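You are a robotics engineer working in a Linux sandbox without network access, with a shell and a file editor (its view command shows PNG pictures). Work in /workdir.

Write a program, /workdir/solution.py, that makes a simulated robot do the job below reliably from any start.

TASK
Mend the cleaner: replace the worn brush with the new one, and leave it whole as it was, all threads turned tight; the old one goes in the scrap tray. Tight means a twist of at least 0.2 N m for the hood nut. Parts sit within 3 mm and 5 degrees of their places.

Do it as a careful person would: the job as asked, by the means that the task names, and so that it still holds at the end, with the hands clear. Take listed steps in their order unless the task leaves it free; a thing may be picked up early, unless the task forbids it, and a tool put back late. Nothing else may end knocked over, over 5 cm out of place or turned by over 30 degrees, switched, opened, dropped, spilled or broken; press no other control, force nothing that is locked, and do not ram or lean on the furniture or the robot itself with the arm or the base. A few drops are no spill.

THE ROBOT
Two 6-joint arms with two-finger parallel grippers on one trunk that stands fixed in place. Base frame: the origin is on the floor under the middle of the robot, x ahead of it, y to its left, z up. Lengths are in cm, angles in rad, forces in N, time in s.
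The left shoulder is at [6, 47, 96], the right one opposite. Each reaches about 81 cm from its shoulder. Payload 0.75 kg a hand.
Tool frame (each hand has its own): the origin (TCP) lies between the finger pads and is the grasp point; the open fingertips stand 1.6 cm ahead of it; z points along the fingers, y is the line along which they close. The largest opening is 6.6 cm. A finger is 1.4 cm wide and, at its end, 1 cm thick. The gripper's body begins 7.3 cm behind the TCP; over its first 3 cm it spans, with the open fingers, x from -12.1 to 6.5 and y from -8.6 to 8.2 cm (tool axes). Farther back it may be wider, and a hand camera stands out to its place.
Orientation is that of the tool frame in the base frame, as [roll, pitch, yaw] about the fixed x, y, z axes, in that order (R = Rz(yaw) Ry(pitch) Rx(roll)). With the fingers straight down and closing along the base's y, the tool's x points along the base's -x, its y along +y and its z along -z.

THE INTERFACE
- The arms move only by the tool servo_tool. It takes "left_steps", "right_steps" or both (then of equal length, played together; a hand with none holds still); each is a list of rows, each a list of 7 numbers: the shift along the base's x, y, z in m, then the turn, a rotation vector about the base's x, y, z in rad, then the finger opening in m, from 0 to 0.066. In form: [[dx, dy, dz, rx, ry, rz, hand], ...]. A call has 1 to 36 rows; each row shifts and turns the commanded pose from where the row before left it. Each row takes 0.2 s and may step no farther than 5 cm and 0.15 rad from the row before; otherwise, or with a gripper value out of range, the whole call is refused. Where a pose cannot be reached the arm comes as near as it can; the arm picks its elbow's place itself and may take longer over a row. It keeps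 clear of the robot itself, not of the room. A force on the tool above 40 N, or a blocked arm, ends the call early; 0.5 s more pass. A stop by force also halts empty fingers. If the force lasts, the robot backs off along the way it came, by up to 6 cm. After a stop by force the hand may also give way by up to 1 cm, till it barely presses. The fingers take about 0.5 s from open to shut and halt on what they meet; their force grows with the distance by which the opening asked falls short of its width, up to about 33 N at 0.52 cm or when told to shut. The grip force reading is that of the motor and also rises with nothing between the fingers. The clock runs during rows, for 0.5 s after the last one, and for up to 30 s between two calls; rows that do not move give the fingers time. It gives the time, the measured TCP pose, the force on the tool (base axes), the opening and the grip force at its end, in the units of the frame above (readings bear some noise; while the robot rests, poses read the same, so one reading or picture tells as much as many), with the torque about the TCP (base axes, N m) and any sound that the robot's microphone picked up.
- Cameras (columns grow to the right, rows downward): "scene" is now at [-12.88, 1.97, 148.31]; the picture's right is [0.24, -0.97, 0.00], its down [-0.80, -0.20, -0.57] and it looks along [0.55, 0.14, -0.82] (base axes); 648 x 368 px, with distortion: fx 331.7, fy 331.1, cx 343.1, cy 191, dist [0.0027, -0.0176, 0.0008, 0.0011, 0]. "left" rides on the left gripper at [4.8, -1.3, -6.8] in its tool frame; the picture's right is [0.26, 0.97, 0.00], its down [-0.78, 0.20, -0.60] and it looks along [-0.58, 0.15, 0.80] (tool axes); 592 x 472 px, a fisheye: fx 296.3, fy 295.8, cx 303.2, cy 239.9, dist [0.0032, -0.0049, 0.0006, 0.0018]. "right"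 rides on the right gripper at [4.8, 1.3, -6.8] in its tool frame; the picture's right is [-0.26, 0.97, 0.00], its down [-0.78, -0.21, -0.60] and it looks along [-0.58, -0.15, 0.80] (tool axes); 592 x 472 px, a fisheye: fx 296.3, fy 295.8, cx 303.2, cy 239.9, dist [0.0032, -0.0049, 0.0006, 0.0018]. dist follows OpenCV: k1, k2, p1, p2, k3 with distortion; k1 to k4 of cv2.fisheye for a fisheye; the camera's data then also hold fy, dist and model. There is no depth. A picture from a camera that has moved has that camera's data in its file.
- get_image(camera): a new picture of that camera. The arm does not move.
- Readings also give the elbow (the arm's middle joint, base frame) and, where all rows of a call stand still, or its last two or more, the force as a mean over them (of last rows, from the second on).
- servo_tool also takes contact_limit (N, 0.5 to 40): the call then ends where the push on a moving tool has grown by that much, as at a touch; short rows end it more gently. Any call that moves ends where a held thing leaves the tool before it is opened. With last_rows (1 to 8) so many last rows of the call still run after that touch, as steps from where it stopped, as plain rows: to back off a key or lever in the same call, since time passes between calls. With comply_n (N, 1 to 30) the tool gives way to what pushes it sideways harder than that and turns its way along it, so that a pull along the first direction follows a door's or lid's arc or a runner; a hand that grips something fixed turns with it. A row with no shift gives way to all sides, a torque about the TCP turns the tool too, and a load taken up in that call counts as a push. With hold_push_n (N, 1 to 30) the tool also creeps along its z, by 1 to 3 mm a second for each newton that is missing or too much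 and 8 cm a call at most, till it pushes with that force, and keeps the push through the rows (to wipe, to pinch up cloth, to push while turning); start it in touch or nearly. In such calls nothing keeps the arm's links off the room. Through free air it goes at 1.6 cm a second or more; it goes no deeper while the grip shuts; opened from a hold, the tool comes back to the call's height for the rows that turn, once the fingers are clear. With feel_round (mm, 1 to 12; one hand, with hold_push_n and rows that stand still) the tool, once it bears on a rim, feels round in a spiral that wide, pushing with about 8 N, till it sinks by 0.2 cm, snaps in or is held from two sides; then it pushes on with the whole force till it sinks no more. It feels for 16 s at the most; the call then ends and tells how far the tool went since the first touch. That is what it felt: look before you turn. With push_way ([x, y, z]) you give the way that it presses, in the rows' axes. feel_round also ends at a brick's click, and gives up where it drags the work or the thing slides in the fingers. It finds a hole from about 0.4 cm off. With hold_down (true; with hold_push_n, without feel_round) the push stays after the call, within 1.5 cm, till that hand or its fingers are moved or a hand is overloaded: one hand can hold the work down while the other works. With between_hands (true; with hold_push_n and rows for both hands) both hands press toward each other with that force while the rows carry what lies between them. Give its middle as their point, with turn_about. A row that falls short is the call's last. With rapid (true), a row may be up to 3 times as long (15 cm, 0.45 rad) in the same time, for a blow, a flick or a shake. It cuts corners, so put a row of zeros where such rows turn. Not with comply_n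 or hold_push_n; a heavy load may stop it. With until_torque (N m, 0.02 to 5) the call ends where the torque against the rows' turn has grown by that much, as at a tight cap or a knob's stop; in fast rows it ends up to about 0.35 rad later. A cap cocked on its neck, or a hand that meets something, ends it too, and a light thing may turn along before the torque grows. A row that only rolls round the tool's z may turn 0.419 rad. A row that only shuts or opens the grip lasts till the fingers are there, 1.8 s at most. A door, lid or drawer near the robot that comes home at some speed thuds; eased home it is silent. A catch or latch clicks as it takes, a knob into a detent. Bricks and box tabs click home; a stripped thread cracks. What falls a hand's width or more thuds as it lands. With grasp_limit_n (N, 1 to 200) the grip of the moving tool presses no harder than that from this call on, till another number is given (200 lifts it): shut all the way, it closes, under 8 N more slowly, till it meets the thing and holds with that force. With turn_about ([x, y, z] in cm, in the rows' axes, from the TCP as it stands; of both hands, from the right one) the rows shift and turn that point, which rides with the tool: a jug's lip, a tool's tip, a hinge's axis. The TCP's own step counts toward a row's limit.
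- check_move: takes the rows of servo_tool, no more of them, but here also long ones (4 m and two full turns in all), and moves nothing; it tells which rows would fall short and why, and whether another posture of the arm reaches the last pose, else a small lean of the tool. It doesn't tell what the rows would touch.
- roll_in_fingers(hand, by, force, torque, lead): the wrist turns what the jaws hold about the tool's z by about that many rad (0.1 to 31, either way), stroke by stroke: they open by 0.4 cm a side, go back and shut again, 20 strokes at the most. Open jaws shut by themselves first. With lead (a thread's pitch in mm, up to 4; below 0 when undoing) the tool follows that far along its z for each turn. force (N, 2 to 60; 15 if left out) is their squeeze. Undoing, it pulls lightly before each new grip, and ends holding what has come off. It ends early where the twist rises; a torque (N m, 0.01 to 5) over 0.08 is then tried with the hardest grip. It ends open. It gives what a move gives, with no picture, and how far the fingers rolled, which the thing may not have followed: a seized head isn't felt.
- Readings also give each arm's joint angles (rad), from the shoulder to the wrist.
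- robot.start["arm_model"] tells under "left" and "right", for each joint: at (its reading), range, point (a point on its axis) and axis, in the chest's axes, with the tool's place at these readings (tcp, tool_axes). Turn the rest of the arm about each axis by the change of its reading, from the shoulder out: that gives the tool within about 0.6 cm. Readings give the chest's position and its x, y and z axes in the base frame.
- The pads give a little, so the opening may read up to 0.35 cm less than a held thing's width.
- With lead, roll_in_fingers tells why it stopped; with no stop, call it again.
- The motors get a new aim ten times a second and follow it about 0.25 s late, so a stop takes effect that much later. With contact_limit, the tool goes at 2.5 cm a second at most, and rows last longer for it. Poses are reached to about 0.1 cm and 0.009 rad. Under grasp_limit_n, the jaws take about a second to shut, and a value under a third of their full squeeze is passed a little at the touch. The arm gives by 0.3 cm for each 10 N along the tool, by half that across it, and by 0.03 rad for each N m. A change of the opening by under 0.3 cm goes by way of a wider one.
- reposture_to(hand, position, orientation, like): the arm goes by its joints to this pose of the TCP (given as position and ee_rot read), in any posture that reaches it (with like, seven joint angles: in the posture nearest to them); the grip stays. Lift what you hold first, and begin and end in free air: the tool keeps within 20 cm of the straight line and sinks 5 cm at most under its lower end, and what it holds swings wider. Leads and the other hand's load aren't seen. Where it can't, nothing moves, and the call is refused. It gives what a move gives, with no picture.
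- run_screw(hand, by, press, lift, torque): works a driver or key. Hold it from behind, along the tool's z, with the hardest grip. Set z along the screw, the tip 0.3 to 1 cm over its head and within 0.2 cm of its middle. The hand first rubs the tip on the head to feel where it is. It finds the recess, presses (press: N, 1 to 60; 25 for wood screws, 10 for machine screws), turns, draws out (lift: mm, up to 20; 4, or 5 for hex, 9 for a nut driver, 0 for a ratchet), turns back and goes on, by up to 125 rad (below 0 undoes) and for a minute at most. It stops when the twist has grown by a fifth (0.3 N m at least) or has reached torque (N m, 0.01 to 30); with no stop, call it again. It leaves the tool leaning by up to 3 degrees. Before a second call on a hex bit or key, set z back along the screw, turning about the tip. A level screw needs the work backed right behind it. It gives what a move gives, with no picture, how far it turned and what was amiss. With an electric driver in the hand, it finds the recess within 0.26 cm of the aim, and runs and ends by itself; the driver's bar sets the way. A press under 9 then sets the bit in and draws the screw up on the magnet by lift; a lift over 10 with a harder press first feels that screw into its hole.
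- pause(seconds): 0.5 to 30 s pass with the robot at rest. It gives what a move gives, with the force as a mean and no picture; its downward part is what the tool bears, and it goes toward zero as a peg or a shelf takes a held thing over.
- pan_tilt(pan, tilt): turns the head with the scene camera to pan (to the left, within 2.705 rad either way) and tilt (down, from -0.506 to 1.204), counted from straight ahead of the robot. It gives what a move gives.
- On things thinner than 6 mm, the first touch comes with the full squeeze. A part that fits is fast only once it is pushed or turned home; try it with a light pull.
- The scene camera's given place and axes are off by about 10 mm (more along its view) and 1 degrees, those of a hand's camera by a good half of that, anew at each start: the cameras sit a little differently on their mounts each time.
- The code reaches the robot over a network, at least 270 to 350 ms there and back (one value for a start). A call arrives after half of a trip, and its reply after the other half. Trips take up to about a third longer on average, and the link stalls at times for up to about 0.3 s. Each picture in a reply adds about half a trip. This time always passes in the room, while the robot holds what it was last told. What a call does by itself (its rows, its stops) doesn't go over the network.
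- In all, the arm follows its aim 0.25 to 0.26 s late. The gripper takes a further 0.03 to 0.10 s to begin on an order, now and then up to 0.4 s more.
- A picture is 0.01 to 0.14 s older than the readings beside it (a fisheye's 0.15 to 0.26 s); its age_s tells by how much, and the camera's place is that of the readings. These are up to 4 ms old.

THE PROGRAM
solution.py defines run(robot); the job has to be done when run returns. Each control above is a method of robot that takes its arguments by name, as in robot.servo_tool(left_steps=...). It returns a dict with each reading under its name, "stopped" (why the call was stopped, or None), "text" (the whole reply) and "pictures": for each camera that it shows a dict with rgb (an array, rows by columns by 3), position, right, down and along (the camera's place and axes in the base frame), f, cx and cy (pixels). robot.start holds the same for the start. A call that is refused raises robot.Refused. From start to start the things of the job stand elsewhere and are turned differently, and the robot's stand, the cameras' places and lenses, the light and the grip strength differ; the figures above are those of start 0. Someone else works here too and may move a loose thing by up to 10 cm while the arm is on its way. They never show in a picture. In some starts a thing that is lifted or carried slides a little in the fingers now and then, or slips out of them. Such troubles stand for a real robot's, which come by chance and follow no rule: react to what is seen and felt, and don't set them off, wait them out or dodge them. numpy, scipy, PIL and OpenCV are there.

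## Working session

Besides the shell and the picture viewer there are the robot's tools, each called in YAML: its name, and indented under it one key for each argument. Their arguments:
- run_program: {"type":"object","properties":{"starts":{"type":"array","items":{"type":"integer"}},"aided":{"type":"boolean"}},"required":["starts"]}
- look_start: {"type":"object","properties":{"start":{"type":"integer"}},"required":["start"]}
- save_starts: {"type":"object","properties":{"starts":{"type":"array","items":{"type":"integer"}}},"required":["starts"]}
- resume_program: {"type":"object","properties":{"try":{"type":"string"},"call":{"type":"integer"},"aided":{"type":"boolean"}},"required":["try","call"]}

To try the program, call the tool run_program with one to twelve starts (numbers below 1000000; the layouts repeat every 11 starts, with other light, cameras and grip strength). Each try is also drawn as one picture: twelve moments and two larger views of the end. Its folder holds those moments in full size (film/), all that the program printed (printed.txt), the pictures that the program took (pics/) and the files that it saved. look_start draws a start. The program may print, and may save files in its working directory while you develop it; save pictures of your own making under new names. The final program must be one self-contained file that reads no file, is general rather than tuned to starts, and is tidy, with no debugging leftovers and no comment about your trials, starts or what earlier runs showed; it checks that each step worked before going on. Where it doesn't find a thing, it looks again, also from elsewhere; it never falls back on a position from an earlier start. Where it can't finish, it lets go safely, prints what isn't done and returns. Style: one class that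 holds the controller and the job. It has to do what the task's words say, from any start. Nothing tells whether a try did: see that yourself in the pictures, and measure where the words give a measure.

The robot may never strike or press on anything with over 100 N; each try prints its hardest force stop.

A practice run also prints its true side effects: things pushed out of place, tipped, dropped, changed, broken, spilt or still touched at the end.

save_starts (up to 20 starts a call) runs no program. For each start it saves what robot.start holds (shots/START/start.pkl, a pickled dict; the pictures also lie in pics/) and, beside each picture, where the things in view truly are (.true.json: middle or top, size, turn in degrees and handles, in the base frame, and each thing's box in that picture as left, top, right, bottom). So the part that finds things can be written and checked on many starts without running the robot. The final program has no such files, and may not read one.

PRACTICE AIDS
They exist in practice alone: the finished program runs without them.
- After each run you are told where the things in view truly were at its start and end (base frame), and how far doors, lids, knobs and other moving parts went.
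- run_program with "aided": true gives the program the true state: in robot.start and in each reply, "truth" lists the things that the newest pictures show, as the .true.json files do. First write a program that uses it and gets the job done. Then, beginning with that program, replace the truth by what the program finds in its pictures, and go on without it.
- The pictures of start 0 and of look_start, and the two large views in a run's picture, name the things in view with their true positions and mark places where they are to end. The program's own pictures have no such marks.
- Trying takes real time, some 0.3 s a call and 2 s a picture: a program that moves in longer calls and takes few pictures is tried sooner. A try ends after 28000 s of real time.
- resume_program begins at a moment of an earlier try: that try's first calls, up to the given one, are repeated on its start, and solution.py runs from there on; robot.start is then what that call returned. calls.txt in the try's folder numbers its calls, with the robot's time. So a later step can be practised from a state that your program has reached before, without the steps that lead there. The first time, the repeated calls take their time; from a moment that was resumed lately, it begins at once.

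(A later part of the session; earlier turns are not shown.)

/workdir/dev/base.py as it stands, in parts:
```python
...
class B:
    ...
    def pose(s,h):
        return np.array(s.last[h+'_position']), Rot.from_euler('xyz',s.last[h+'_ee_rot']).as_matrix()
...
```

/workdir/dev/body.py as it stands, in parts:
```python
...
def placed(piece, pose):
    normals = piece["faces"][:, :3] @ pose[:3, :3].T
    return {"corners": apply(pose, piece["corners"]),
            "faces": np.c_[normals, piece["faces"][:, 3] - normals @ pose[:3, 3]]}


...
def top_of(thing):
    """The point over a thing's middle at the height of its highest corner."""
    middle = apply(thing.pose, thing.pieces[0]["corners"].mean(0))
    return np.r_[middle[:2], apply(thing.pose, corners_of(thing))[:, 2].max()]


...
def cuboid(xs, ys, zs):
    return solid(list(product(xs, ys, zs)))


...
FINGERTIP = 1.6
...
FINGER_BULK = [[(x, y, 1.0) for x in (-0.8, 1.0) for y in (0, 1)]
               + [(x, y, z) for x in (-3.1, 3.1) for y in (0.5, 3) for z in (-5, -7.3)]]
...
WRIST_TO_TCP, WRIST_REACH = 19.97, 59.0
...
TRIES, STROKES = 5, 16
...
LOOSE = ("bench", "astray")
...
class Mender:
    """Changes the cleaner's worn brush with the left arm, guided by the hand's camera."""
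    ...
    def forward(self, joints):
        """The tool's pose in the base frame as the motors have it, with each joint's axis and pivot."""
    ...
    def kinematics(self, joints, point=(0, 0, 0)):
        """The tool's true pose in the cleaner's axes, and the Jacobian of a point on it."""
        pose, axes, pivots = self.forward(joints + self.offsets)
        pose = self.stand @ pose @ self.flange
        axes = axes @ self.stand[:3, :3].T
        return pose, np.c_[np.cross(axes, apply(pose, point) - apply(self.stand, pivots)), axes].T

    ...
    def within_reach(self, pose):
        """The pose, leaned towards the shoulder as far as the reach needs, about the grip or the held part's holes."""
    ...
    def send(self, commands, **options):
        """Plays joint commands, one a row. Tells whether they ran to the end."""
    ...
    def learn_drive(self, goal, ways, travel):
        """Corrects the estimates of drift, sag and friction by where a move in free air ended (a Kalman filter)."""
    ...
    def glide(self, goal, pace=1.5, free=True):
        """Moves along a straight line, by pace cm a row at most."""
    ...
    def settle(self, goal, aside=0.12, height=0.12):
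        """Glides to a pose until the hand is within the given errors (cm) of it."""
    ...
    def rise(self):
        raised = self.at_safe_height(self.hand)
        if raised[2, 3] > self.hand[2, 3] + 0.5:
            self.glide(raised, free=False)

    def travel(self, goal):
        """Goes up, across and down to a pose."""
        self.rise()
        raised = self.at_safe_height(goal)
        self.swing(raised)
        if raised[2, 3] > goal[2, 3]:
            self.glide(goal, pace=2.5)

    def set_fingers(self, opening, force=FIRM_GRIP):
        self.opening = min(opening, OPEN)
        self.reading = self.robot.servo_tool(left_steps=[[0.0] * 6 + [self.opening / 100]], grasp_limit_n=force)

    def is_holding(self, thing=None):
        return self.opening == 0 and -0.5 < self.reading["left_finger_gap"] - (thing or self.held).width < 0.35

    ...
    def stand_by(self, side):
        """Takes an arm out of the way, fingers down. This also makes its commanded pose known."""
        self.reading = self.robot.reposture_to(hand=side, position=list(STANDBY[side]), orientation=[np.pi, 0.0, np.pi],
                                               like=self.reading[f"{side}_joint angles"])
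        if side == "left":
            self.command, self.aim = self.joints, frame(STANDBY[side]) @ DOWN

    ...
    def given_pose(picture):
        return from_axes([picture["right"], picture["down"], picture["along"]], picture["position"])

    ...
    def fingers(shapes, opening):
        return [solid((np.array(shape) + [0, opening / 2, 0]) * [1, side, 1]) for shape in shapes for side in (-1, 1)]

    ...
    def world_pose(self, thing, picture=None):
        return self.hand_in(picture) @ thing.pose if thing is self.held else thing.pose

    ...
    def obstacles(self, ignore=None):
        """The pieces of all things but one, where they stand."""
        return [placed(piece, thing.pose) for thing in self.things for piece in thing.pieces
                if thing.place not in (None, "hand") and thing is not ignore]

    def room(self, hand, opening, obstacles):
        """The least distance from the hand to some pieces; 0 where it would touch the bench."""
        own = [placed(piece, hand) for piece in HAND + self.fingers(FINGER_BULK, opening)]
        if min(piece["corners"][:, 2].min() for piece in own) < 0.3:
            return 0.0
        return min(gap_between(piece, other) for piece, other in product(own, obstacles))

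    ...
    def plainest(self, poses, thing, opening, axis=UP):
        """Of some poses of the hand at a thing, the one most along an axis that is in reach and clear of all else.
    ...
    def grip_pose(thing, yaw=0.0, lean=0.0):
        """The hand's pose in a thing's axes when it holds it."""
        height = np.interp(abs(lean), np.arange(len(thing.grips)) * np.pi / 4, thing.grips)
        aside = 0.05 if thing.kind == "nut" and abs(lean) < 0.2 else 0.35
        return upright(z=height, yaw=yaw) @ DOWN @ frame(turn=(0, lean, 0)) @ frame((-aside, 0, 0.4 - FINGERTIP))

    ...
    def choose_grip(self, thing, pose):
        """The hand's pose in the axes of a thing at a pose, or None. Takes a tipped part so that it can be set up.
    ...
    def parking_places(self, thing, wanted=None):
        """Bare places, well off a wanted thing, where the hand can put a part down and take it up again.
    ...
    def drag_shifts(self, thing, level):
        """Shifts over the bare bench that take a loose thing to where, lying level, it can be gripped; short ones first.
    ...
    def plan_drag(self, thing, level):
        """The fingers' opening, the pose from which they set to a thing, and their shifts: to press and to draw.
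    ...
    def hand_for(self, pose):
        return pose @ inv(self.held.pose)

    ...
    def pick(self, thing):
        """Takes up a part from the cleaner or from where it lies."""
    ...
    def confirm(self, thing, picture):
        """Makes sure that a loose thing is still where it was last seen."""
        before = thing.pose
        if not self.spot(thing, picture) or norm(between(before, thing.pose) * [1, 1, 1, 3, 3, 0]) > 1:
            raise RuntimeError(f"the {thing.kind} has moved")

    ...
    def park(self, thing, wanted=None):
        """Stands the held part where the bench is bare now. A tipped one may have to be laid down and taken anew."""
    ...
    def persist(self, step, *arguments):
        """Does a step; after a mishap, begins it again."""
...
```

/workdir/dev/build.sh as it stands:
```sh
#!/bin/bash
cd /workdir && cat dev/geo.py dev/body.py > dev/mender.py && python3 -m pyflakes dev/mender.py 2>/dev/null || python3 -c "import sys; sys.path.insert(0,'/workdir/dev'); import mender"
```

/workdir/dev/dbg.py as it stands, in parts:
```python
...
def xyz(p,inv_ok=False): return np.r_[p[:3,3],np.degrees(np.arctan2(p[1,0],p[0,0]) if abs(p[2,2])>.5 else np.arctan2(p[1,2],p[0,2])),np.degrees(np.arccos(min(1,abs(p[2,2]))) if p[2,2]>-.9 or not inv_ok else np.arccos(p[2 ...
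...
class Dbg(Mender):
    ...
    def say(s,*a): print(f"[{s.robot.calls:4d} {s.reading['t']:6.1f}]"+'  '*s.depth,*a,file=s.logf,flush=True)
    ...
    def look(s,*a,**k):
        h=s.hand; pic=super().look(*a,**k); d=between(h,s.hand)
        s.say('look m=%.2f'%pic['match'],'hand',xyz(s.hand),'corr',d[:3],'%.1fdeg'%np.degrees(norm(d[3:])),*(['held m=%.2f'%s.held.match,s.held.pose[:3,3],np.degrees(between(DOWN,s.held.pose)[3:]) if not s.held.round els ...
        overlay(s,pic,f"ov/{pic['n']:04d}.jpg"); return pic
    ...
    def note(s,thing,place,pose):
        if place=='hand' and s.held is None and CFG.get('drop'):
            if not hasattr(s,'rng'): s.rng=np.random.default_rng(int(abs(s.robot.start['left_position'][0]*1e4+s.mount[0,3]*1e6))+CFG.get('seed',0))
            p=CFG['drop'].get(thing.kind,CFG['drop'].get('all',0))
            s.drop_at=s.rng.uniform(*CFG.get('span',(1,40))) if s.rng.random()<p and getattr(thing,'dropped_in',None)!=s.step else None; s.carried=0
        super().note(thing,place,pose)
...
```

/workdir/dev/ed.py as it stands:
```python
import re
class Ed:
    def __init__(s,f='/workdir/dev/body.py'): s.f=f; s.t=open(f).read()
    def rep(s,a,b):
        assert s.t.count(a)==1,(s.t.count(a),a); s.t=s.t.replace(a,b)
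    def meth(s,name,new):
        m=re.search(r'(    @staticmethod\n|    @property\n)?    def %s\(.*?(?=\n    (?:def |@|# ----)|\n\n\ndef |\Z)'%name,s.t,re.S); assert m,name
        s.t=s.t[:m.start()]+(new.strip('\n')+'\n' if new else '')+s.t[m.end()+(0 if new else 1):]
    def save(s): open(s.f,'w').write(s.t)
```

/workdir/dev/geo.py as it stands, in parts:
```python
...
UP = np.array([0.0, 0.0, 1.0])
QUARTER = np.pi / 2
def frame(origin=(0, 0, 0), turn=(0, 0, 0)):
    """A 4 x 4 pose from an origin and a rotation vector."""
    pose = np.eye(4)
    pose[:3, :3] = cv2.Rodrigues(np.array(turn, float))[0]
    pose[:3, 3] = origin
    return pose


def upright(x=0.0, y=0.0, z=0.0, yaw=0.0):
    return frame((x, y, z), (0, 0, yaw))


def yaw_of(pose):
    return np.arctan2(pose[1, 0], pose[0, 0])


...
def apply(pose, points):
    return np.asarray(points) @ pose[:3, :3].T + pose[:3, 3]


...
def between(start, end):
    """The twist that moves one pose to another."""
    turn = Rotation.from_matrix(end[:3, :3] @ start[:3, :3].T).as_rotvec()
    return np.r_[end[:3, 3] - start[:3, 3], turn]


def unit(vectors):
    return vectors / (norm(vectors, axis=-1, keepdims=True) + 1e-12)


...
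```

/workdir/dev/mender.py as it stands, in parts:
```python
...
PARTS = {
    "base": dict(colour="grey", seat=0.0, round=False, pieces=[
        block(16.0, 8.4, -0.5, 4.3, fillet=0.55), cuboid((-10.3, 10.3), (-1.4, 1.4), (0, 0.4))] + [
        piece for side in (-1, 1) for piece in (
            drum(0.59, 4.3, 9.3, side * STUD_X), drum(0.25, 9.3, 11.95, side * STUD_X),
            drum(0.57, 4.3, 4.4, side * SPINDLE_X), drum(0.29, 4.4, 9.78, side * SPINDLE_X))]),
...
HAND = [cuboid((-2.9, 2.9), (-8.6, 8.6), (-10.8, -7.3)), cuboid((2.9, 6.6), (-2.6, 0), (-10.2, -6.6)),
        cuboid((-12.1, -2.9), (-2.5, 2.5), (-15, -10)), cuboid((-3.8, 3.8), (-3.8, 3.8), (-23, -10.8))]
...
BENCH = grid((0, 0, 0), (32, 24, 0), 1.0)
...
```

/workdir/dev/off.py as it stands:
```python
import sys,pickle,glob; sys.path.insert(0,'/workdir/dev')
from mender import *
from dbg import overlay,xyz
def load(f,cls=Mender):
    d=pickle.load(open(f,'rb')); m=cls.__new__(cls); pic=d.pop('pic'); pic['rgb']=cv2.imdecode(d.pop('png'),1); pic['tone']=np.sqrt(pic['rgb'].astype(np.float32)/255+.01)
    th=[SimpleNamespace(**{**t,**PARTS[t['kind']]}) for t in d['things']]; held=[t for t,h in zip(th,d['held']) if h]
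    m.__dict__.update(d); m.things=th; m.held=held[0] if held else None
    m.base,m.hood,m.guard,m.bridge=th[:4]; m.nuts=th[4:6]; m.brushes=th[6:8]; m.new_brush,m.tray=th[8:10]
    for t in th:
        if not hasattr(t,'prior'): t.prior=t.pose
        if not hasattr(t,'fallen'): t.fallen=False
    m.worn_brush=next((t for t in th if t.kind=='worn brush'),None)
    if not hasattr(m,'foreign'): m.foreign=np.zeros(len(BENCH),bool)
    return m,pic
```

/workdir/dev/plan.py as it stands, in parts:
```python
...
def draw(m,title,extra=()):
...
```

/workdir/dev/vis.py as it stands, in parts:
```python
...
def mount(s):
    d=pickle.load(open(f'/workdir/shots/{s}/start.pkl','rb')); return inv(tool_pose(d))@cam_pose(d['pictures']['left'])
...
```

```bash
cd /workdir/dev; cat > /tmp/trunk.py <<'E'
import sys; sys.path.insert(0,'/workdir/dev')
from off import *
np.set_printoptions(precision=1,suppress=True,linewidth=200)
AM=pickle.load(open('/workdir/runs/030_start142/ck00_0.pkl','rb'))['start']['arm_model']
print(np.array(AM['left']['point'])); print(np.array(AM['left']['range']))
def ray(pic,u,v): 
    P=Mender.given_pose(pic); return P[:3,3],P[:3,:3]@np.array([(u-pic['cx'])/pic['f'],(v-pic['cy'])/pic['fy'],1])
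for s,pts in ((0,[((947-777)/1.2,(678-441)/1.2),((1553-777)/1.2,(800-441)/1.2)]),(142,[(295/1.2,253/1.2),(125/1.2,405/1.2),(608/1.2,440/1.2)]),(246,[(86/1.2,(825-441)/1.2),(770/1.2,(808-441)/1.2)]),(261,[((836-777)/1.2,350/1.2),((1490-777)/1.2,292/1.2)])):
    pic=pickle.load(open(f'/workdir/shots/{s}/start.pkl','rb'))['pictures']['scene']
    for u,v in pts:
        o,d=ray(pic,u,v); print(s,[o+d*(z-o[2])/d[2] for z in (80,84,88)])
E
python3 /tmp/trunk.py; grep -n "291" ../runs/030_start159/calls.txt | head -3 | cut -c1-300; grep -E "^\[ 2(89|90|91) " ../runs/030_start159/log.txt | cut -c1-260; ls ../runs/030_start144
```

```text
[[ 6.  47.  -4.8]
 [ 6.  47.   0. ]
 [ 6.  47.   0. ]
 [12.3 42.9 29.6]
 [29.1 32.  30.9]
 [37.5 26.6 31.4]
 [37.3 26.7 21. ]]
[[-3.1  3.1]
 [-1.8  1.2]
 [ 0.   0. ]
 [ 0.   3.1]
 [-3.1  3.1]
 [-1.8  2.2]
 [-3.1  3.1]]
0 [array([19.2, 61.5, 80. ]), array([17.3, 58. , 84. ]), array([15.4, 54.5, 88. ])]
0 [array([ 22.3, -53.2,  80. ]), array([ 20.2, -50. ,  84. ]), array([ 18.2, -46.7,  88. ])]
142 [array([17.7, 61.3, 80. ]), array([15.9, 58.1, 84. ]), array([14.1, 54.9, 88. ])]
142 [array([-24.9,  60.3,  80. ]), array([-24.3,  57.1,  84. ]), array([-23.6,  54. ,  88. ])]
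142 [array([ 18.6, -14.2,  80. ]), array([ 16.7, -13.1,  84. ]), array([ 14.9, -12. ,  88. ])]
246 [array([22.4, 58.3, 80. ]), array([20.5, 55. , 84. ]), array([18.5, 51.6, 88. ])]
246 [array([ 20.6, -70. ,  80. ]), array([ 18.7, -66. ,  84. ]), array([ 16.9, -62. ,  88. ])]
261 [array([16.5, 60.2, 80. ]), array([14.8, 56.6, 84. ]), array([13.1, 53.1, 88. ])]
261 [array([ 18.3, -62.4,  80. ]), array([ 16.5, -58.8,  84. ]), array([ 14.7, -55.2,  88. ])]
118:118 291.2 s servo_tool
119:119 291.6 s get_image
291:291 693.2 s servo_tool
[ 289  689.2] look m=0.50 hand [-22.01  14.93  11.34 178.24  52.44] corr [ 0.    0.06 -0.06] 0.2deg held m=0.69 [0.33 0.03 5.16] [-1.05 -0.03] at [-22.46  10.87   8.17  -2.59  52.41]
[ 290  691.2] move 5 [-21.6   15.01   6.99 179.45  51.63] err [-0.36 -0.11  4.46] dq [   6.94 -139.15    3.91  152.82  -83.71 -183.85] F [-3.1  8.4 29.1] gap 1.44
[ 291  691.2] !! servo_tool stopped in row 6 (left hand): the force on the tool passed its limit at 40 N (the readings are from after the stop) (hand on the robot's body); the commanded pose is now the measured one []
[ 291  693.2] move 5 [-21.6   15.01   6.99 179.45  51.63] err [-0.23  0.01  4.37] dq [   5.94 -140.15    7.91  156.82  -83.71 -196.85] F [ 1.5 -0.4 -1. ] gap 1.44
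[ 291  693.2] SCEN FAIL brush stopped in row 6 (left hand): the force on the tool passed its limit at 40 N (the readings are from after the stop) (hand on the robot's body); the commanded pose is now the measured one
calls.txt
ck00_0.pkl
ck01_21.pkl
ck02_100.pkl
ck03_182.pkl
ck04_200.pkl
ck05_218.pkl
ck06_239.pkl
film
film.png
log.txt
ov
pics
printed.txt
solution.py
```

```bash
cd /workdir/dev; cat > /tmp/trunk2.py <<'E'
import sys; sys.path.insert(0,'/workdir/dev')
from off import *
np.set_printoptions(precision=1,suppress=True,linewidth=200)
for f in ('030_start159/ov/0289','030_start144/ov/0256','030_start149/ov/0286'):
    m,pic=load(f'/workdir/runs/{f}.pkl'); H=m.forward(m.joints)[0]; print(f,H[:3,3],H[:3,:3].T.round(2).tolist())
    for p in HAND:
        c=apply(H,p['corners']); print('   ',c[np.argsort(c[:,0]+c[:,2])[:2]].tolist().__repr__()[:0],c[np.argsort(c[:,0]+c[:,2])[:3]].round(1).tolist())
E
python3 /tmp/trunk2.py
```

```text
030_start159/ov/0289 [28.3  7.4 85.9] [[-0.67, -0.74, 0.01], [-0.43, 0.38, -0.82], [0.6, -0.55, -0.58]]
     [[16.1, 14.6, 85.1], [18.2, 12.6, 83.1], [20.0, 18.9, 85.1]]
     [[17.7, 8.2, 91.8], [19.8, 6.2, 89.7], [20.2, 10.9, 91.8]]
     [[20.1, 18.8, 92.5], [23.1, 16.1, 89.6], [26.3, 25.7, 92.4]]
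     [[10.2, 18.8, 96.0], [17.6, 12.1, 89.0], [15.3, 24.4, 96.0]]
030_start144/ov/0256 [25.6  8.5 84.9] [[-0.7, -0.71, 0.0], [-0.46, 0.45, -0.76], [0.54, -0.54, -0.65]]
     [[15.6, 14.2, 83.0], [13.7, 16.1, 85.3], [19.7, 18.4, 83.0]]
     [[17.3, 7.3, 89.2], [15.4, 9.3, 91.5], [19.9, 10.0, 89.2]]
     [[21.0, 17.0, 89.4], [18.3, 19.7, 92.7], [23.3, 14.8, 93.2]]
     [[15.3, 13.3, 89.0], [8.7, 19.9, 96.9], [20.6, 18.7, 89.0]]
030_start149/ov/0286 [25.3 22.4 84.8] [[-0.68, -0.73, -0.0], [-0.49, 0.46, -0.74], [0.54, -0.51, -0.67]]
     [[15.2, 27.9, 83.3], [13.3, 29.7, 85.7], [19.1, 32.2, 83.3]]
     [[17.2, 20.9, 89.2], [15.3, 22.7, 91.6], [19.8, 23.6, 89.2]]
     [[20.7, 30.7, 89.7], [18.0, 33.3, 93.0], [23.1, 28.4, 93.4]]
     [[15.0, 26.8, 89.2], [8.4, 33.0, 97.4], [20.2, 32.4, 89.2]]
```

```bash
cd /workdir; python3 - <<'E'
import glob,re,numpy as np
rows=[]
for f in glob.glob('runs/029*/log.txt')+glob.glob('runs/028*/log.txt')+glob.glob('runs/030*/log.txt'):
    for l in open(f):
        m=re.match(r'\[\s*(\d+)\s+[\d.]+\]\s+move \d+ \[(.*?)\] err \[(.*?)\]',l)
        if m: rows.append((np.linalg.norm(np.array(m[3].split(),float)),f.split('/')[1],int(m[1]),m[2],m[3]))
e=np.array([r[0] for r in rows]); print(len(e),np.quantile(e,[.5,.9,.99,.999]))
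seen={}
for r in sorted(rows,reverse=True):
    if r[0]>1.2 and seen.setdefault(r[1],0)<2: seen[r[1]]+=1; print('%.1f'%r[0],*r[1:])
E
```

```text
4233 [0.19235384 0.47112603 1.03627965 4.34283836]
18.4 030_start148 355   13.91    2.3    20.56 -112.65   12.58 -18.08  -3.21  -1.01
6.8 030_start142 17   -5.22    3.67   22.37 -148.59   35.72  0.38 -0.12  6.78
4.5 030_start159 290 -21.6   15.01   6.99 179.45  51.63 -0.36 -0.11  4.46
4.4 030_start159 291 -21.6   15.01   6.99 179.45  51.63 -0.23  0.01  4.37
4.3 030_start149 289  -15.62   14.93    7.2  -179.36   51.36 0.2  0.28 4.33
4.3 030_start149 287  -15.62   14.93    7.2  -179.36   51.36 0.08 0.41 4.32
4.1 030_start146 379 -22.64   8.99   6.95 179.49  51.22 1.7  2.97 2.22
4.1 030_start146 378 -22.64   8.99   6.95 179.49  51.22 1.7  2.97 2.22
4.0 030_start144 258  -19.83   15.93    7.21 -179.23   51.21 0.22 0.42 3.99
3.9 030_start144 263  -19.83   15.93    7.21 -179.23   51.21 1.9  1.1  3.27
3.6 030_start142 12   -5.17    3.57   22.44 -177.87   29.94 3.37 0.77 0.96
2.1 028_start129 639    5.6     0.09   13.55 -112.92    2.41  1.    1.23 -1.37
2.0 028_start129 638    5.6     0.09   13.55 -112.92    2.41  0.89  1.19 -1.32
1.9 030_start139 200   17.38    8.      5.61 -179.67    0.12 -0.15  0.32  1.89
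1.5 030_start148 452   13.91    2.3    20.56 -112.72   12.56 -0.08  0.05 -1.45
1.4 030_start147 370  -15.74   14.85   16.2  -180.      0.   -0.34 -0.35  1.27
```

```bash
cd /workdir/dev; python3 - <<'E'
from ed import Ed
e=Ed()
e.rep('''        if free:
            self.learn_drive(path[-1], ways[-1], np.abs(path[-1] - path[0]))
''','''        if free and norm(between(self.hand, self.kinematics(path[-1])[0])[:3]) > 2.5:
            self.send(path[::-1])
            raise RuntimeError("the arm fell short of its place")
        if free:
            self.learn_drive(path[-1], ways[-1], np.abs(path[-1] - path[0]))
''')
e.rep('''        """The least distance from the hand to some pieces; 0 where it would touch the bench."""
''','''        """The least distance from the hand to some pieces and to the robot's trunk; 0 where it would touch the bench."""
''')
e.rep('''product(own, obstacles))

    def can_take''','''product(own, [*obstacles, placed(TRUNK, self.stand)]))

    def can_take''')
e.rep('''WRIST_TO_TCP, WRIST_REACH = 19.97, 59.0
''','''WRIST_TO_TCP, WRIST_REACH = 19.97, 59.0
TRUNK = cuboid((-25, 21), (-60, 60), (0, 85.5))
''')
e.rep('''            self.set_fingers(self.opening or self.reading["left_finger_gap"] + 1.6)
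        self.rise()
''','''            self.set_fingers(self.opening or self.reading["left_finger_gap"] + 1.6)
        try:
            self.rise()
        except (RuntimeError, self.robot.Refused):
            self.stand_by("left")
''')
e.rep('''            except (RuntimeError, self.robot.Refused) as mishap:
                if attempt == TRIES - 1:''','''            except Exception as mishap:
                if attempt == TRIES - 1:''')
e.save()
E
./build.sh; cd ..; dev/sl 030_start140 395 420 170 | grep -vE "search|try " | tail -32; grep -E "TRUE" runs/030_start140/log.txt | tail -3 | cut -c1-200
```

```text
[402 898.6] move 3 [18.26 8.68 3.07 -179.86 0.09] err [0.01 -0.18 0.27] F [-12.1 4.1 1.2] gap 4.77
[403 901.1] move 4 [18.26 8.68 1.8 -179.86 0.09] err [0.06 0.1 -0.05] F [-2.3 0.6 -1.9] gap 4.78
[404 901.1] TRUE splash guard [(17.89, 8.84, 0.4, 1.0, 0)]
[404 903.3] fingers 0 (10,) 3.17 9.7 [18.22 8.82 1.76 -179.64 0.16]
[405 907.4] push 12 [18.22 8.82 16.31 -179.64 0.16] err [0.07 -0.11 -0.2 ] F [10.7 -3.8 1.1] gap 3.17
[406 907.4] look m=0.50 hand [18.29 8.71 16.12 -179.75 0.21] corr [0. 0. 0.] 0.0deg held m=0.85 [0.25 0. 1.69] [0.14 -0.51 -0.21] at [18.03 8.72 14.43 0.46 0.42]
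[407 910.7] move 5 [19.73 0.04 17.09 -174.44 17.16] err [-0.17 0.01 -0.37] F [-6.7 2.7 -2.9] gap 3.17
[408 913.7] move 7 [19.78 -0.07 6.17 -174.82 12.81] err [0.08 0.04 -0.27] F [7.3 -2.3 -1.2] gap 3.17
[409 913.7] look m=0.50 hand [19.86 -0.04 5.9 -174.81 12.61] corr [0. 0. 0.] 0.0deg held m=0.89 [0.26 0. 1.68] [0.22 -0.48 -0.17] at [19.76 -0.39 4.25 5.46 12.98]
[410 916.8] move 4 [19.78 -0.08 3.17 -174.84 12.53] err [-0.05 0.24 -0.16] F [4.5 -2.6 -1.2] gap 3.17
[411 919.1] move 3 [19.78 -0.08 3.17 -174.84 12.53] err [0.05 0.11 -0.52] F [20. -6.8 -4. ] gap 3.17
[412 921.5] move 3 [19.78 -0.08 3.17 -174.84 12.53] err [-0.06 0.26 -0.61] F [0. -0.4 -3.3] gap 3.17
[413 923.7] move 3 [19.78 -0.08 3.17 -174.84 12.53] err [0.07 0.07 -0.03] F [14.3 -6.5 -1.7] gap 3.17
[413 923.7] RELEASE guard [19.74 -0.37 1.49 5.55 12.76]
[414 925.0] fingers 4.800000000000001 () 4.79 0.2 [19.85 0. 3.05 -174.71 12.38]
[415 928.8] push 11 [19.81 0.08 16.14 -174.37 16.54] err [-0.05 0.02 -0.33] F [21.6 -7.4 1.2] gap 4.79
[415 928.8] > pick guard
[416 929.8] fingers 4.800000000000001 () 4.79 0.1 [19.76 0.1 15.76 -174.41 16.17]
[416 929.8] > find guard
[417 929.8] look m=0.50 hand [19.76 0.1 15.76 -174.41 16.17] corr [0. 0. 0.] 0.0deg
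[417 929.8] spot hood True bench m=0.50 [1.05 9.96 0.07 0.09 0.14]
[417 929.8] spot bridge True bench m=0.50 [-15.75 14.16 0.07 0.09 0.07]
[417 929.8] spot nut True bench m=0.89 [11.83 15.03 0.04 -90. 0.06]
[417 929.8] spot nut True bench m=0.87 [16. 2.67 -0.03 0.01 0.05]
[417 929.8] spot tray True bench m=0.50 [-7.94 -9.21 -0.02 -25.2 0.32]
[417 929.8] spot guard True bench m=0.97 [19.52 -0.31 -0.02 6.05 0.02]
[418 933.8] move 3 [19.38 -0.01 16.15 -179.12 16.26] err [0.07 0.08 -0.03] F [-13.5 4.4 -3.9] gap 4.79
[419 933.8] look m=0.50 hand [19.45 0.07 16.12 -179.02 16.07] corr [0. 0. 0.] 0.0deg
[419 933.8] spot guard True bench m=0.97 [19.55 -0.32 0.04 6.02 0.01]
[419 933.8] > make_room guard
[419 933.8] > drag guard
[419 933.8] MISHAP the hand has no room at the guard
[ 384  858.4]      TRUE new brush [(-11.24, 9.12, 2.3, 4.0, 0)]
[ 386  862.5]      TRUE hood nut [(15.98, 2.69, 0.7, 63.0, 0), (11.81, 15.06, 0.7, -1.0, 0)]
[ 404  901.1]      TRUE splash guard [(17.89, 8.84, 0.4, 1.0, 0)]
```

```bash
cd /workdir/dev; python3 - <<'E'
from ed import Ed
e=Ed('/workdir/dev/off.py')
e.rep("    if not hasattr(m,'foreign')","    pic.setdefault('cast',np.zeros(3,np.float32))\n    if not hasattr(m,'foreign')")
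open('/workdir/dev/off.py','w').write(e.s)
E
cat > /tmp/g.py <<'E'
import sys; sys.path.insert(0,'/workdir/dev')
from off import *
np.set_printoptions(precision=2,suppress=True,linewidth=200)
m,pic=load('/workdir/runs/030_start140/ov/0419.pkl'); t=m.guard
for o in m.things: print(o.kind,o.place,xyz(o.pose))
obs=m.obstacles(t)
for yaw in (0,np.pi):
  for lean in (-.6,-.4,-.2,0,.2,.4,.6):
    g=t.pose@m.grip_pose(t,yaw,lean); w=m.within_reach(g)
    own=[placed(p,w) for p in HAND+m.fingers(FINGER_BULK,t.width+1.6)]
    print(yaw,lean,xyz(w),'room %.2f'%m.room(w,t.width+1.6,obs),'low %.2f'%min(p['corners'][:,2].min() for p in own),m.can_take(g))
E
python3 /tmp/g.py
```

```text
Traceback (most recent call last):
  File "<stdin>", line 4, in <module>
AttributeError: 'Ed' object has no attribute 's'
Traceback (most recent call last):
  File "/tmp/g.py", line 3, in <module>
    np.set_printoptions(precision=2,suppress=True,linewidth=200)
    ^^
NameError: name 'np' is not defined
```

```bash
cd /workdir/dev; cat ed.py; wc off.py
```

```text
import re
class Ed:
    def __init__(s,f='/workdir/dev/body.py'): s.f=f; s.t=open(f).read()
    def rep(s,a,b):
        assert s.t.count(a)==1,(s.t.count(a),a); s.t=s.t.replace(a,b)
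    def meth(s,name,new):
        m=re.search(r'(    @staticmethod\n|    @property\n)?    def %s\(.*?(?=\n    (?:def |@|# ----)|\n\n\ndef |\Z)'%name,s.t,re.S); assert m,name
        s.t=s.t[:m.start()]+(new.strip('\n')+'\n' if new else '')+s.t[m.end()+(0 if new else 1):]
    def save(s): open(s.f,'w').write(s.t)
0 0 0 off.py
```

```bash
cd /workdir/dev; cat > off.py <<'E'
import sys,pickle,glob; sys.path.insert(0,'/workdir/dev')
from mender import *
from dbg import overlay,xyz
def load(f,cls=Mender):
    d=pickle.load(open(f,'rb')); m=cls.__new__(cls); pic=d.pop('pic'); pic['rgb']=cv2.imdecode(d.pop('png'),1); pic['tone']=np.sqrt(pic['rgb'].astype(np.float32)/255+.01)
    th=[SimpleNamespace(**{**t,**PARTS[t['kind']]}) for t in d['things']]; held=[t for t,h in zip(th,d['held']) if h]
    m.__dict__.update(d); m.things=th; m.held=held[0] if held else None
    m.base,m.hood,m.guard,m.bridge=th[:4]; m.nuts=th[4:6]; m.brushes=th[6:8]; m.new_brush,m.tray=th[8:10]
    for t in th:
        if not hasattr(t,'prior'): t.prior=t.pose
        if not hasattr(t,'fallen'): t.fallen=False
    m.worn_brush=next((t for t in th if t.kind=='worn brush'),None)
    pic.setdefault('cast',np.zeros(3,np.float32))
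    if not hasattr(m,'casts'): m.casts={'left':pic['cast'],'scene':pic['cast']}
    if not hasattr(m,'foreign'): m.foreign=np.zeros(len(BENCH),bool)
    return m,pic
E
python3 /tmp/g.py
```

```text
base fixed [0. 0. 0. 0. 0.]
hood bench [1.05 9.96 0.07 0.09 0.14]
guard bench [19.52 -0.31 -0.02  6.05  0.02]
bridge bench [-15.75  14.16   0.07   0.09   0.07]
nut bench [ 11.83  15.03   0.04 -90.     0.06]
nut bench [16.    2.67 -0.03  0.01  0.05]
worn brush cleaner [-1.73  0.    4.4   0.    0.  ]
brush cleaner [1.73 0.   4.4  0.   0.  ]
brush None [-17.63   9.18  14.41  -0.16   0.53]
tray bench [ -7.94  -9.21  -0.02 -25.2    0.32]
0 -0.6 [  19.12   -0.25    1.95 -173.93   35.08] room 0.01 low 0.32 False
0 -0.4 [  19.35   -0.2     1.92 -173.88   24.84] room 0.00 low 0.26 False
0 -0.2 [  19.56   -0.13    1.83 -173.77   16.27] room 0.00 low 0.13 True
0 0 [  19.76   -0.04    1.7  -173.53   12.41] room 0.00 low -0.04 True
0 0.2 [  19.93    0.05    1.69 -173.12   16.01] room 0.00 low -0.23 True
0 0.4 [  20.07    0.14    1.66 -172.45   23.38] room 0.00 low -0.52 False
0 0.6 [  20.18    0.23    1.59 -171.47   31.73] room 0.00 low -0.75 False
3.141592653589793 -0.6 [19.62  0.16  1.99  8.35 31.75] room 0.00 low -0.41 False
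3.141592653589793 -0.4 [19.44  0.06  1.93  7.42 23.2 ] room 0.00 low -0.26 False
3.141592653589793 -0.2 [19.26 -0.04  1.83  6.8  15.58] room 0.00 low -0.08 True
3.141592653589793 0 [19.07 -0.13  1.7   6.42 11.78] room 0.00 low 0.01 True
3.141592653589793 0.2 [18.89 -0.21  1.69  6.21 15.85] room 0.00 low 0.07 False
3.141592653589793 0.4 [18.71 -0.27  1.65  6.11 24.64] room 0.00 low 0.08 False
3.141592653589793 0.6 [18.55 -0.32  1.56  6.07 35.  ] room 0.00 low 0.05 False
```

```bash
cd /workdir; dev/sl 030_start141 318 335 150 | grep -vE "search|try " | tail -24; echo; dev/sl 030_start139 284 345 150 | grep -E "RELEASE|TRUE new|spot brush|MISHAP|fingers|> " | head -50
```

```text
[322 729.8] move 9 [-17.19 13.32 16.27 -178.71 0.17] err [-0.02 0.22 -0.18] F [-1.3 1.7 -4.2] gap 2.38
[323 732.7] move 6 [-17.19 13.32 6.67 -178.71 0.17] err [0.08 -0.08 -0.02] F [2.6 -3.3 -1.4] gap 2.38
[324 732.7] look m=0.50 hand [-17.11 13.25 6.65 -178.72 0.1 ] corr [0. 0. 0.] 0.0deg held m=0.96 [0.38 0. 1.66] [0.12 0.03 0.01] at [-17.48 13.24 4.99
[325 732.7] TRUE scrap tray [(-18.03, 7.0, 1.2, 0.0, 0)]
[325 736.0] move 4 [-17.19 13.32 3.67 -178.71 0.17] err [-0.06 -0.08 0.51] F [-2.1 2.9 10. ] gap 2.38
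[326 736.0] TRUE scrap tray [(-18.03, 6.86, 1.2, 0.0, 0)]
[326 738.3] move 3 [-17.19 13.32 3.67 -178.71 0.17] err [-0.08 -0.19 0.55] F [-5.6 6.6 11.1] gap 2.38
[327 740.6] move 3 [-17.19 13.32 3.67 -178.71 0.17] err [-0.08 -0.32 0.51] F [-0.5 0.7 12.4] gap 2.38
[328 740.6] TRUE scrap tray [(-18.03, 6.72, 1.2, 0.0, 0)]
[328 742.8] move 3 [-17.19 13.32 3.67 -178.71 0.17] err [-0.08 -0.33 0.55] F [-6.2 7.2 10.4] gap 2.38
[329 745.1] move 3 [-17.19 13.32 3.67 -178.71 0.17] err [-0.09 -0.37 0.47] F [-4. 4.1 11.3] gap 2.38
[330 747.4] move 3 [-17.19 13.32 3.67 -178.71 0.17] err [-0.09 -0.37 0.47] F [-0.7 1.8 12.7] gap 2.38
[331 749.7] move 3 [-17.19 13.32 3.67 -178.71 0.17] err [-0.07 -0.43 0.48] F [-1.4 1.2 10.8] gap 2.38
[332 749.7] TRUE scrap tray [(-17.96, 6.65, 1.2, 0.0, 0)]
[332 752.0] move 3 [-17.19 13.32 3.67 -178.71 0.17] err [-0.11 -0.45 0.52] F [1.4 -1.9 9.7] gap 2.38
[333 754.3] move 3 [-17.19 13.32 3.67 -178.71 0.17] err [-0.1 -0.45 0.52] F [-0.2 1.6 10.3] gap 2.38
[333 754.3] SCEN FAIL bridge the hand didn't get to its place
[334 754.3] TRUE scrap tray [(-18.03, 6.58, 1.2, 0.0, 0)]
[334 758.2] push 11 [-17.29 12.87 16.3 -178.81 0.94] err [0.1 0.33 -0.44] F [-0.4 0.7 -2.4] gap 2.38
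[334 758.2] == scenario hood
[334 758.2] > pick hood
[335 758.2] !! servo_tool None ['heard: thud']
[335 761.6] fingers 6.800000000000001 () 6.59 0.1 [-17.22 13.21 15.94 -178.82 0.42]
[335 761.6] > find hood

[289 665.9] RELEASE brush [-1.95 4.22 5.04 -0.44 51.21]
[290 667.2] fingers 3.1 () 3.09 0.1 [-1.45 8.05 8.31 -179.81 51.3 ]
[291 667.2] TRUE new brush [(-1.77, 7.14, 1.5, -180.0, 90)]
[291 670.2] > pick brush
[292 671.3] fingers 3.1 () 3.09 0.1 [-1.35 8.01 15.7 -179.87 51.1 ]
[292 671.3] > find brush
[293 671.3] spot brush True astray m=0.77 [-1.63 -0.03 4.1 0.05 4.56]
[295 681.7] spot brush True astray m=0.66 [-1.61 -0.04 3.87 0.08 1.06]
[298 692.5] spot brush True astray m=0.87 [-1.8 4.86 1.56 89.93 89.5 ]
[298 692.5] MISHAP the brush has moved
[300 696.1] fingers 3.1 () 3.09 0.2 [-1.29 -0.09 11.15 -179.82 1.29]
[301 699.0] > pick brush
[302 700.0] fingers 3.1 () 3.09 0.0 [-1.29 -0.12 15.99 -179.77 3.46]
[302 700.0] > find brush
[304 703.1] spot brush True astray m=0.87 [-1.82 4.79 1.48 89.29 88.63]
[307 711.2] spot brush True astray m=0.82 [-1.79 4.76 1.42 89.4 87.66]
[311 720.7] TRUE new brush [(-1.63, 7.14, 1.4, -180.0, 90)]
[312 723.2] TRUE new brush [(-1.91, 7.14, 1.5, 179.0, 90)]
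[312 725.2] fingers 0 (10,) 1.45 8.9 [-1.83 8.57 2.4 89.38 0.87]
[314 729.4] > park brush
[315 729.4] > put_down
[321 758.4] fingers 3.1 () 3.14 0.0 [-24.91 2.9 2.64 150.39 1.14]
[323 762.6] spot brush True bench m=0.80 [-21.74 1.07 1.44 150.48 89.91]
[323 762.6] > pick brush
[324 766.5] fingers 3.1 () 3.14 0.2 [-24.71 2.85 15.99 150.63 0.78]
[324 766.5] > find brush
[326 769.5] spot brush True bench m=0.87 [-21.66 1.13 1.41 151.18 89.85]
[329 778.0] spot brush True bench m=0.76 [-21.42 0.88 1.4 149.54 89.75]
[333 788.3] TRUE new brush [(-23.69, 1.91, 1.4, -127.0, 90)]
[333 789.5] fingers 0 (10,) 1.98 0.1 [-25.61 3.27 2.3 149.33 50.25]
[333 789.5] MISHAP the fingers missed the brush
[334 789.5] TRUE new brush [(-23.55, 1.91, 1.5, -120.0, 90)]
[335 790.8] TRUE new brush [(-23.97, 1.34, 1.5, -121.0, 90)]
[335 792.5] fingers 3.04 () 3.02 0.1 [-25.63 3.24 2.31 149.45 50.26]
[336 792.5] TRUE new brush [(-24.04, 1.13, 1.4, -123.0, 90)]
[336 796.4] > pick brush
[337 797.4] fingers 3.1 () 3.02 0.1 [-25.57 3.47 15.63 148.85 49.99]
[337 797.4] > find brush
[339 801.9] spot brush True bench m=0.87 [-22.02 -0.07 1.36 146.92 89.66]
[342 810.4] spot brush True bench m=0.64 [-21.84 -0.33 1.42 145.73 89.56]
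[345 818.1] TRUE new brush [(-23.83, 1.2, 1.5, -124.0, 90)]
[345 820.2] fingers 0 (10,) 1.45 9.4 [-25.7 2.51 2.37 145.97 50.3 ]
```

```bash
cd /workdir/dev; python3 - <<'E'
from ed import Ed
e=Ed()
e.meth('make_room','''
    def make_room(self, thing):
        """Moves a parked part that keeps the hand from a thing or bars its way out. Else draws it into the open."""
        for way_out in (self.can_grip, self.can_drag):
            if way_out(thing):
                break
            for other in (*self.nuts, self.bridge, self.guard, self.new_brush, self.hood):
                if other.place == "bench" and other is not thing and self.can_grip(other):
                    other.place = None
                    helps = way_out(thing) and list(islice(self.parking_places(other, thing), 1))
                    other.place = "bench"
                    if helps:
                        self.pick(other)
                        self.park(other, thing)
                        return
        self.drag(thing)
''')
e.meth('drag','''
    def drag(self, thing):
        """Draws a loose thing out of a cramped or far place, or off what it leans on, with the fingertips."""
        plan = self.plan_drag(thing)
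        if plan is None:
            raise RuntimeError(f"the hand has no room at the {thing.kind}")
        opening, touch, press, shift = plan
        over = UP * (top_of(thing)[2] - apply(touch, FINGERTIP * UP)[2])
        self.set_fingers(opening)
        self.travel(frame(over + 2 * UP) @ touch)
        self.confirm(thing, self.look())
        self.settle(frame(over + 0.8 * UP) @ touch, 0.2, 0.4)
        for goal in (np.zeros(3), press, press + shift, shift + over + 2 * UP):
            self.glide(frame(goal) @ touch, pace=0.5, free=False)
        self.note(thing, "astray", frame(shift) @ levelled(thing))
        thing.fallen = True
''')
e.rep('''def resting(thing''','''def levelled(thing):
    """The pose that a thing takes on the bench once it no longer leans on anything."""
    return thing.pose if thing.round else upright(*top_of(thing)[:2], 0, yaw_of(thing.pose))


def resting(thing''')
e.rep('''    def drag_shifts(self, thing, level):''','''    def drag_shifts(self, thing):''')
e.rep('''        obstacles = self.obstacles(thing)
        turns = (0, 6)''','''        obstacles, level = self.obstacles(thing), levelled(thing)
        turns = (0, 6)''')
e.rep('''    def plan_drag(self, thing, level):
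        """The fingers' opening, the pose from which they set to a thing, and their shifts: to press and to draw.

        They reach behind it or, where there is no room, press on its top.
''','''    def plan_drag(self, thing):
        """The fingers' opening, the pose from which they set to a thing, and their shifts: to press and to draw.

        They reach behind it or, where there is no room, press on its top. None if they can do neither.
''')
e.rep('''        top, shifts = top_of(thing), list(islice(self.drag_shifts(thing, level), 8))
''','''        if thing.place not in LOOSE or thing.pose[2, 3] > 3:
            return None
        top, level, shifts = top_of(thing), levelled(thing), list(islice(self.drag_shifts(thing), 8))
''')
e.rep('''        if not shifts or touch is None or height > 3.1:
            raise RuntimeError(f"the hand has no room at the {thing.kind}")
        return opening, touch, UP * (height - top[2] - 1.3), shifts[0] + 0.7 * unit(shifts[0])
''','''        if not shifts or touch is None or height > 3.1:
            return None
        return opening, touch, UP * (height - top[2] - 1.3), shifts[0] + 0.7 * unit(shifts[0])

    def can_grip(self, thing):
        return self.choose_grip(thing, thing.pose) is not None

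    def can_drag(self, thing):
        return self.plan_drag(thing) is not None
''')
e.rep('''        self.set_fingers(0, force)
        if not self.is_holding(thing):
            raise RuntimeError(f"the fingers missed the {thing.kind}")
''','''        for _ in range(2):
            self.set_fingers(0, force)
            if self.is_holding(thing):
                break
        else:
            raise RuntimeError(f"the fingers missed the {thing.kind}")
''')
e.save()
E
./build.sh; cat > /tmp/g.py <<'E'
import sys,time; sys.path.insert(0,'/workdir/dev')
from off import *
np.set_printoptions(precision=2,suppress=True,linewidth=200)
m,pic=load('/workdir/runs/030_start140/ov/0419.pkl'); t=m.guard
m.pick=lambda o:print('pick',o.kind,xyz(o.pose)); m.park=lambda *a:print('park'); m.drag=lambda t:print('drag',m.plan_drag(t))
t0=time.time(); m.make_room(t); print(time.time()-t0)
m.nuts[1].place=None; t0=time.time(); m.make_room(t); print(time.time()-t0)
E
python3 /tmp/g.py
cat > x_lie.py <<'E'
from dbg import *
def leaned_pick(m,t,rng):
    def grip(thing,pose):
        gs=[pose@m.grip_pose(thing,yaw,l) for yaw in m.turns(thing) for l in (-.8,.8)]
        for i in rng.permutation(len(gs)):
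            if m.plainest([gs[i]],thing,thing.width+1.6) is not None: return inv(pose)@gs[i]
    m.choose_grip=grip
    try: m.persist(m.pick,t)
    finally: del m.choose_grip
def lay(m,t,rng,height):
    places=list(islice(m.parking_places(t),0,600,20))
    for i in rng.permutation(len(places)):
        ps=[places[i]@upright(yaw=y)@resting(t,(0,q)) for y in rng.uniform(0,2*np.pi,6) for q in (QUARTER,-QUARTER)]
        for p in ps:
            if -14<p[1,3]<12 and m.plainest([m.hand_for(p)],t,t.width+1.6) is not None:
                g=frame(UP*height)@m.hand_for(p)
                m.travel(frame(UP*3)@g); m.look(); m.settle(g,.2,.3); m.say('RELEASE',t.kind,xyz(m.world_pose(t)))
                m.set_fingers(t.width+1.6); m.note(t,None,m.world_pose(t)); m.rise(); return True
def go(m):
    steps=m.steps(); m.persist(*steps[0][1:]); m.persist(*steps[1][1:])
    rng=np.random.default_rng(int(abs(m.mount[0,3]*1e6)))
    for name,h in (('brush',.4),('nut',.4),('nut',7),('brush',5)):
        t={'nut':m.nuts[0],'brush':m.new_brush}[name]
        m.say('== scenario',name,h)
        try:
            leaned_pick(m,t,rng)
            if not lay(m,t,rng,h): m.say('SCEN none',name); m.persist(m.park,t); continue
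        except RuntimeError as e:
            m.say('SCEN setup failed',e); m.persist(m.recover)
        try:
            n=m.robot.calls; m.persist(m.bring,t,m.park); m.say('SCEN ok',name,m.robot.calls-n); print('scen ok',name,m.robot.calls-n)
        except RuntimeError as e:
            m.say('SCEN FAIL',name,e); print('scen FAIL',name,e); m.persist(m.recover)
            if m.held: break
    m.persist(m.withdraw)
E
echo '{"truth":1,"exp":"x_lie"}' > cfg.json
```

```text
pick nut [16.    2.67 -0.03  0.01  0.05]
park
13.017595052719116
drag (np.float64(5.36011425245963), array([[-0.1 ,  0.99,  0.03, 19.84],
       [ 0.95,  0.11, -0.29, -3.31],
       [-0.3 ,  0.  , -0.96,  1.85],
       [ 0.  ,  0.  ,  0.  ,  1.  ]]), array([-0.07,  0.7 ,  0.  ]), array([-0.28,  2.68,  0.  ]))
3.332815408706665
```

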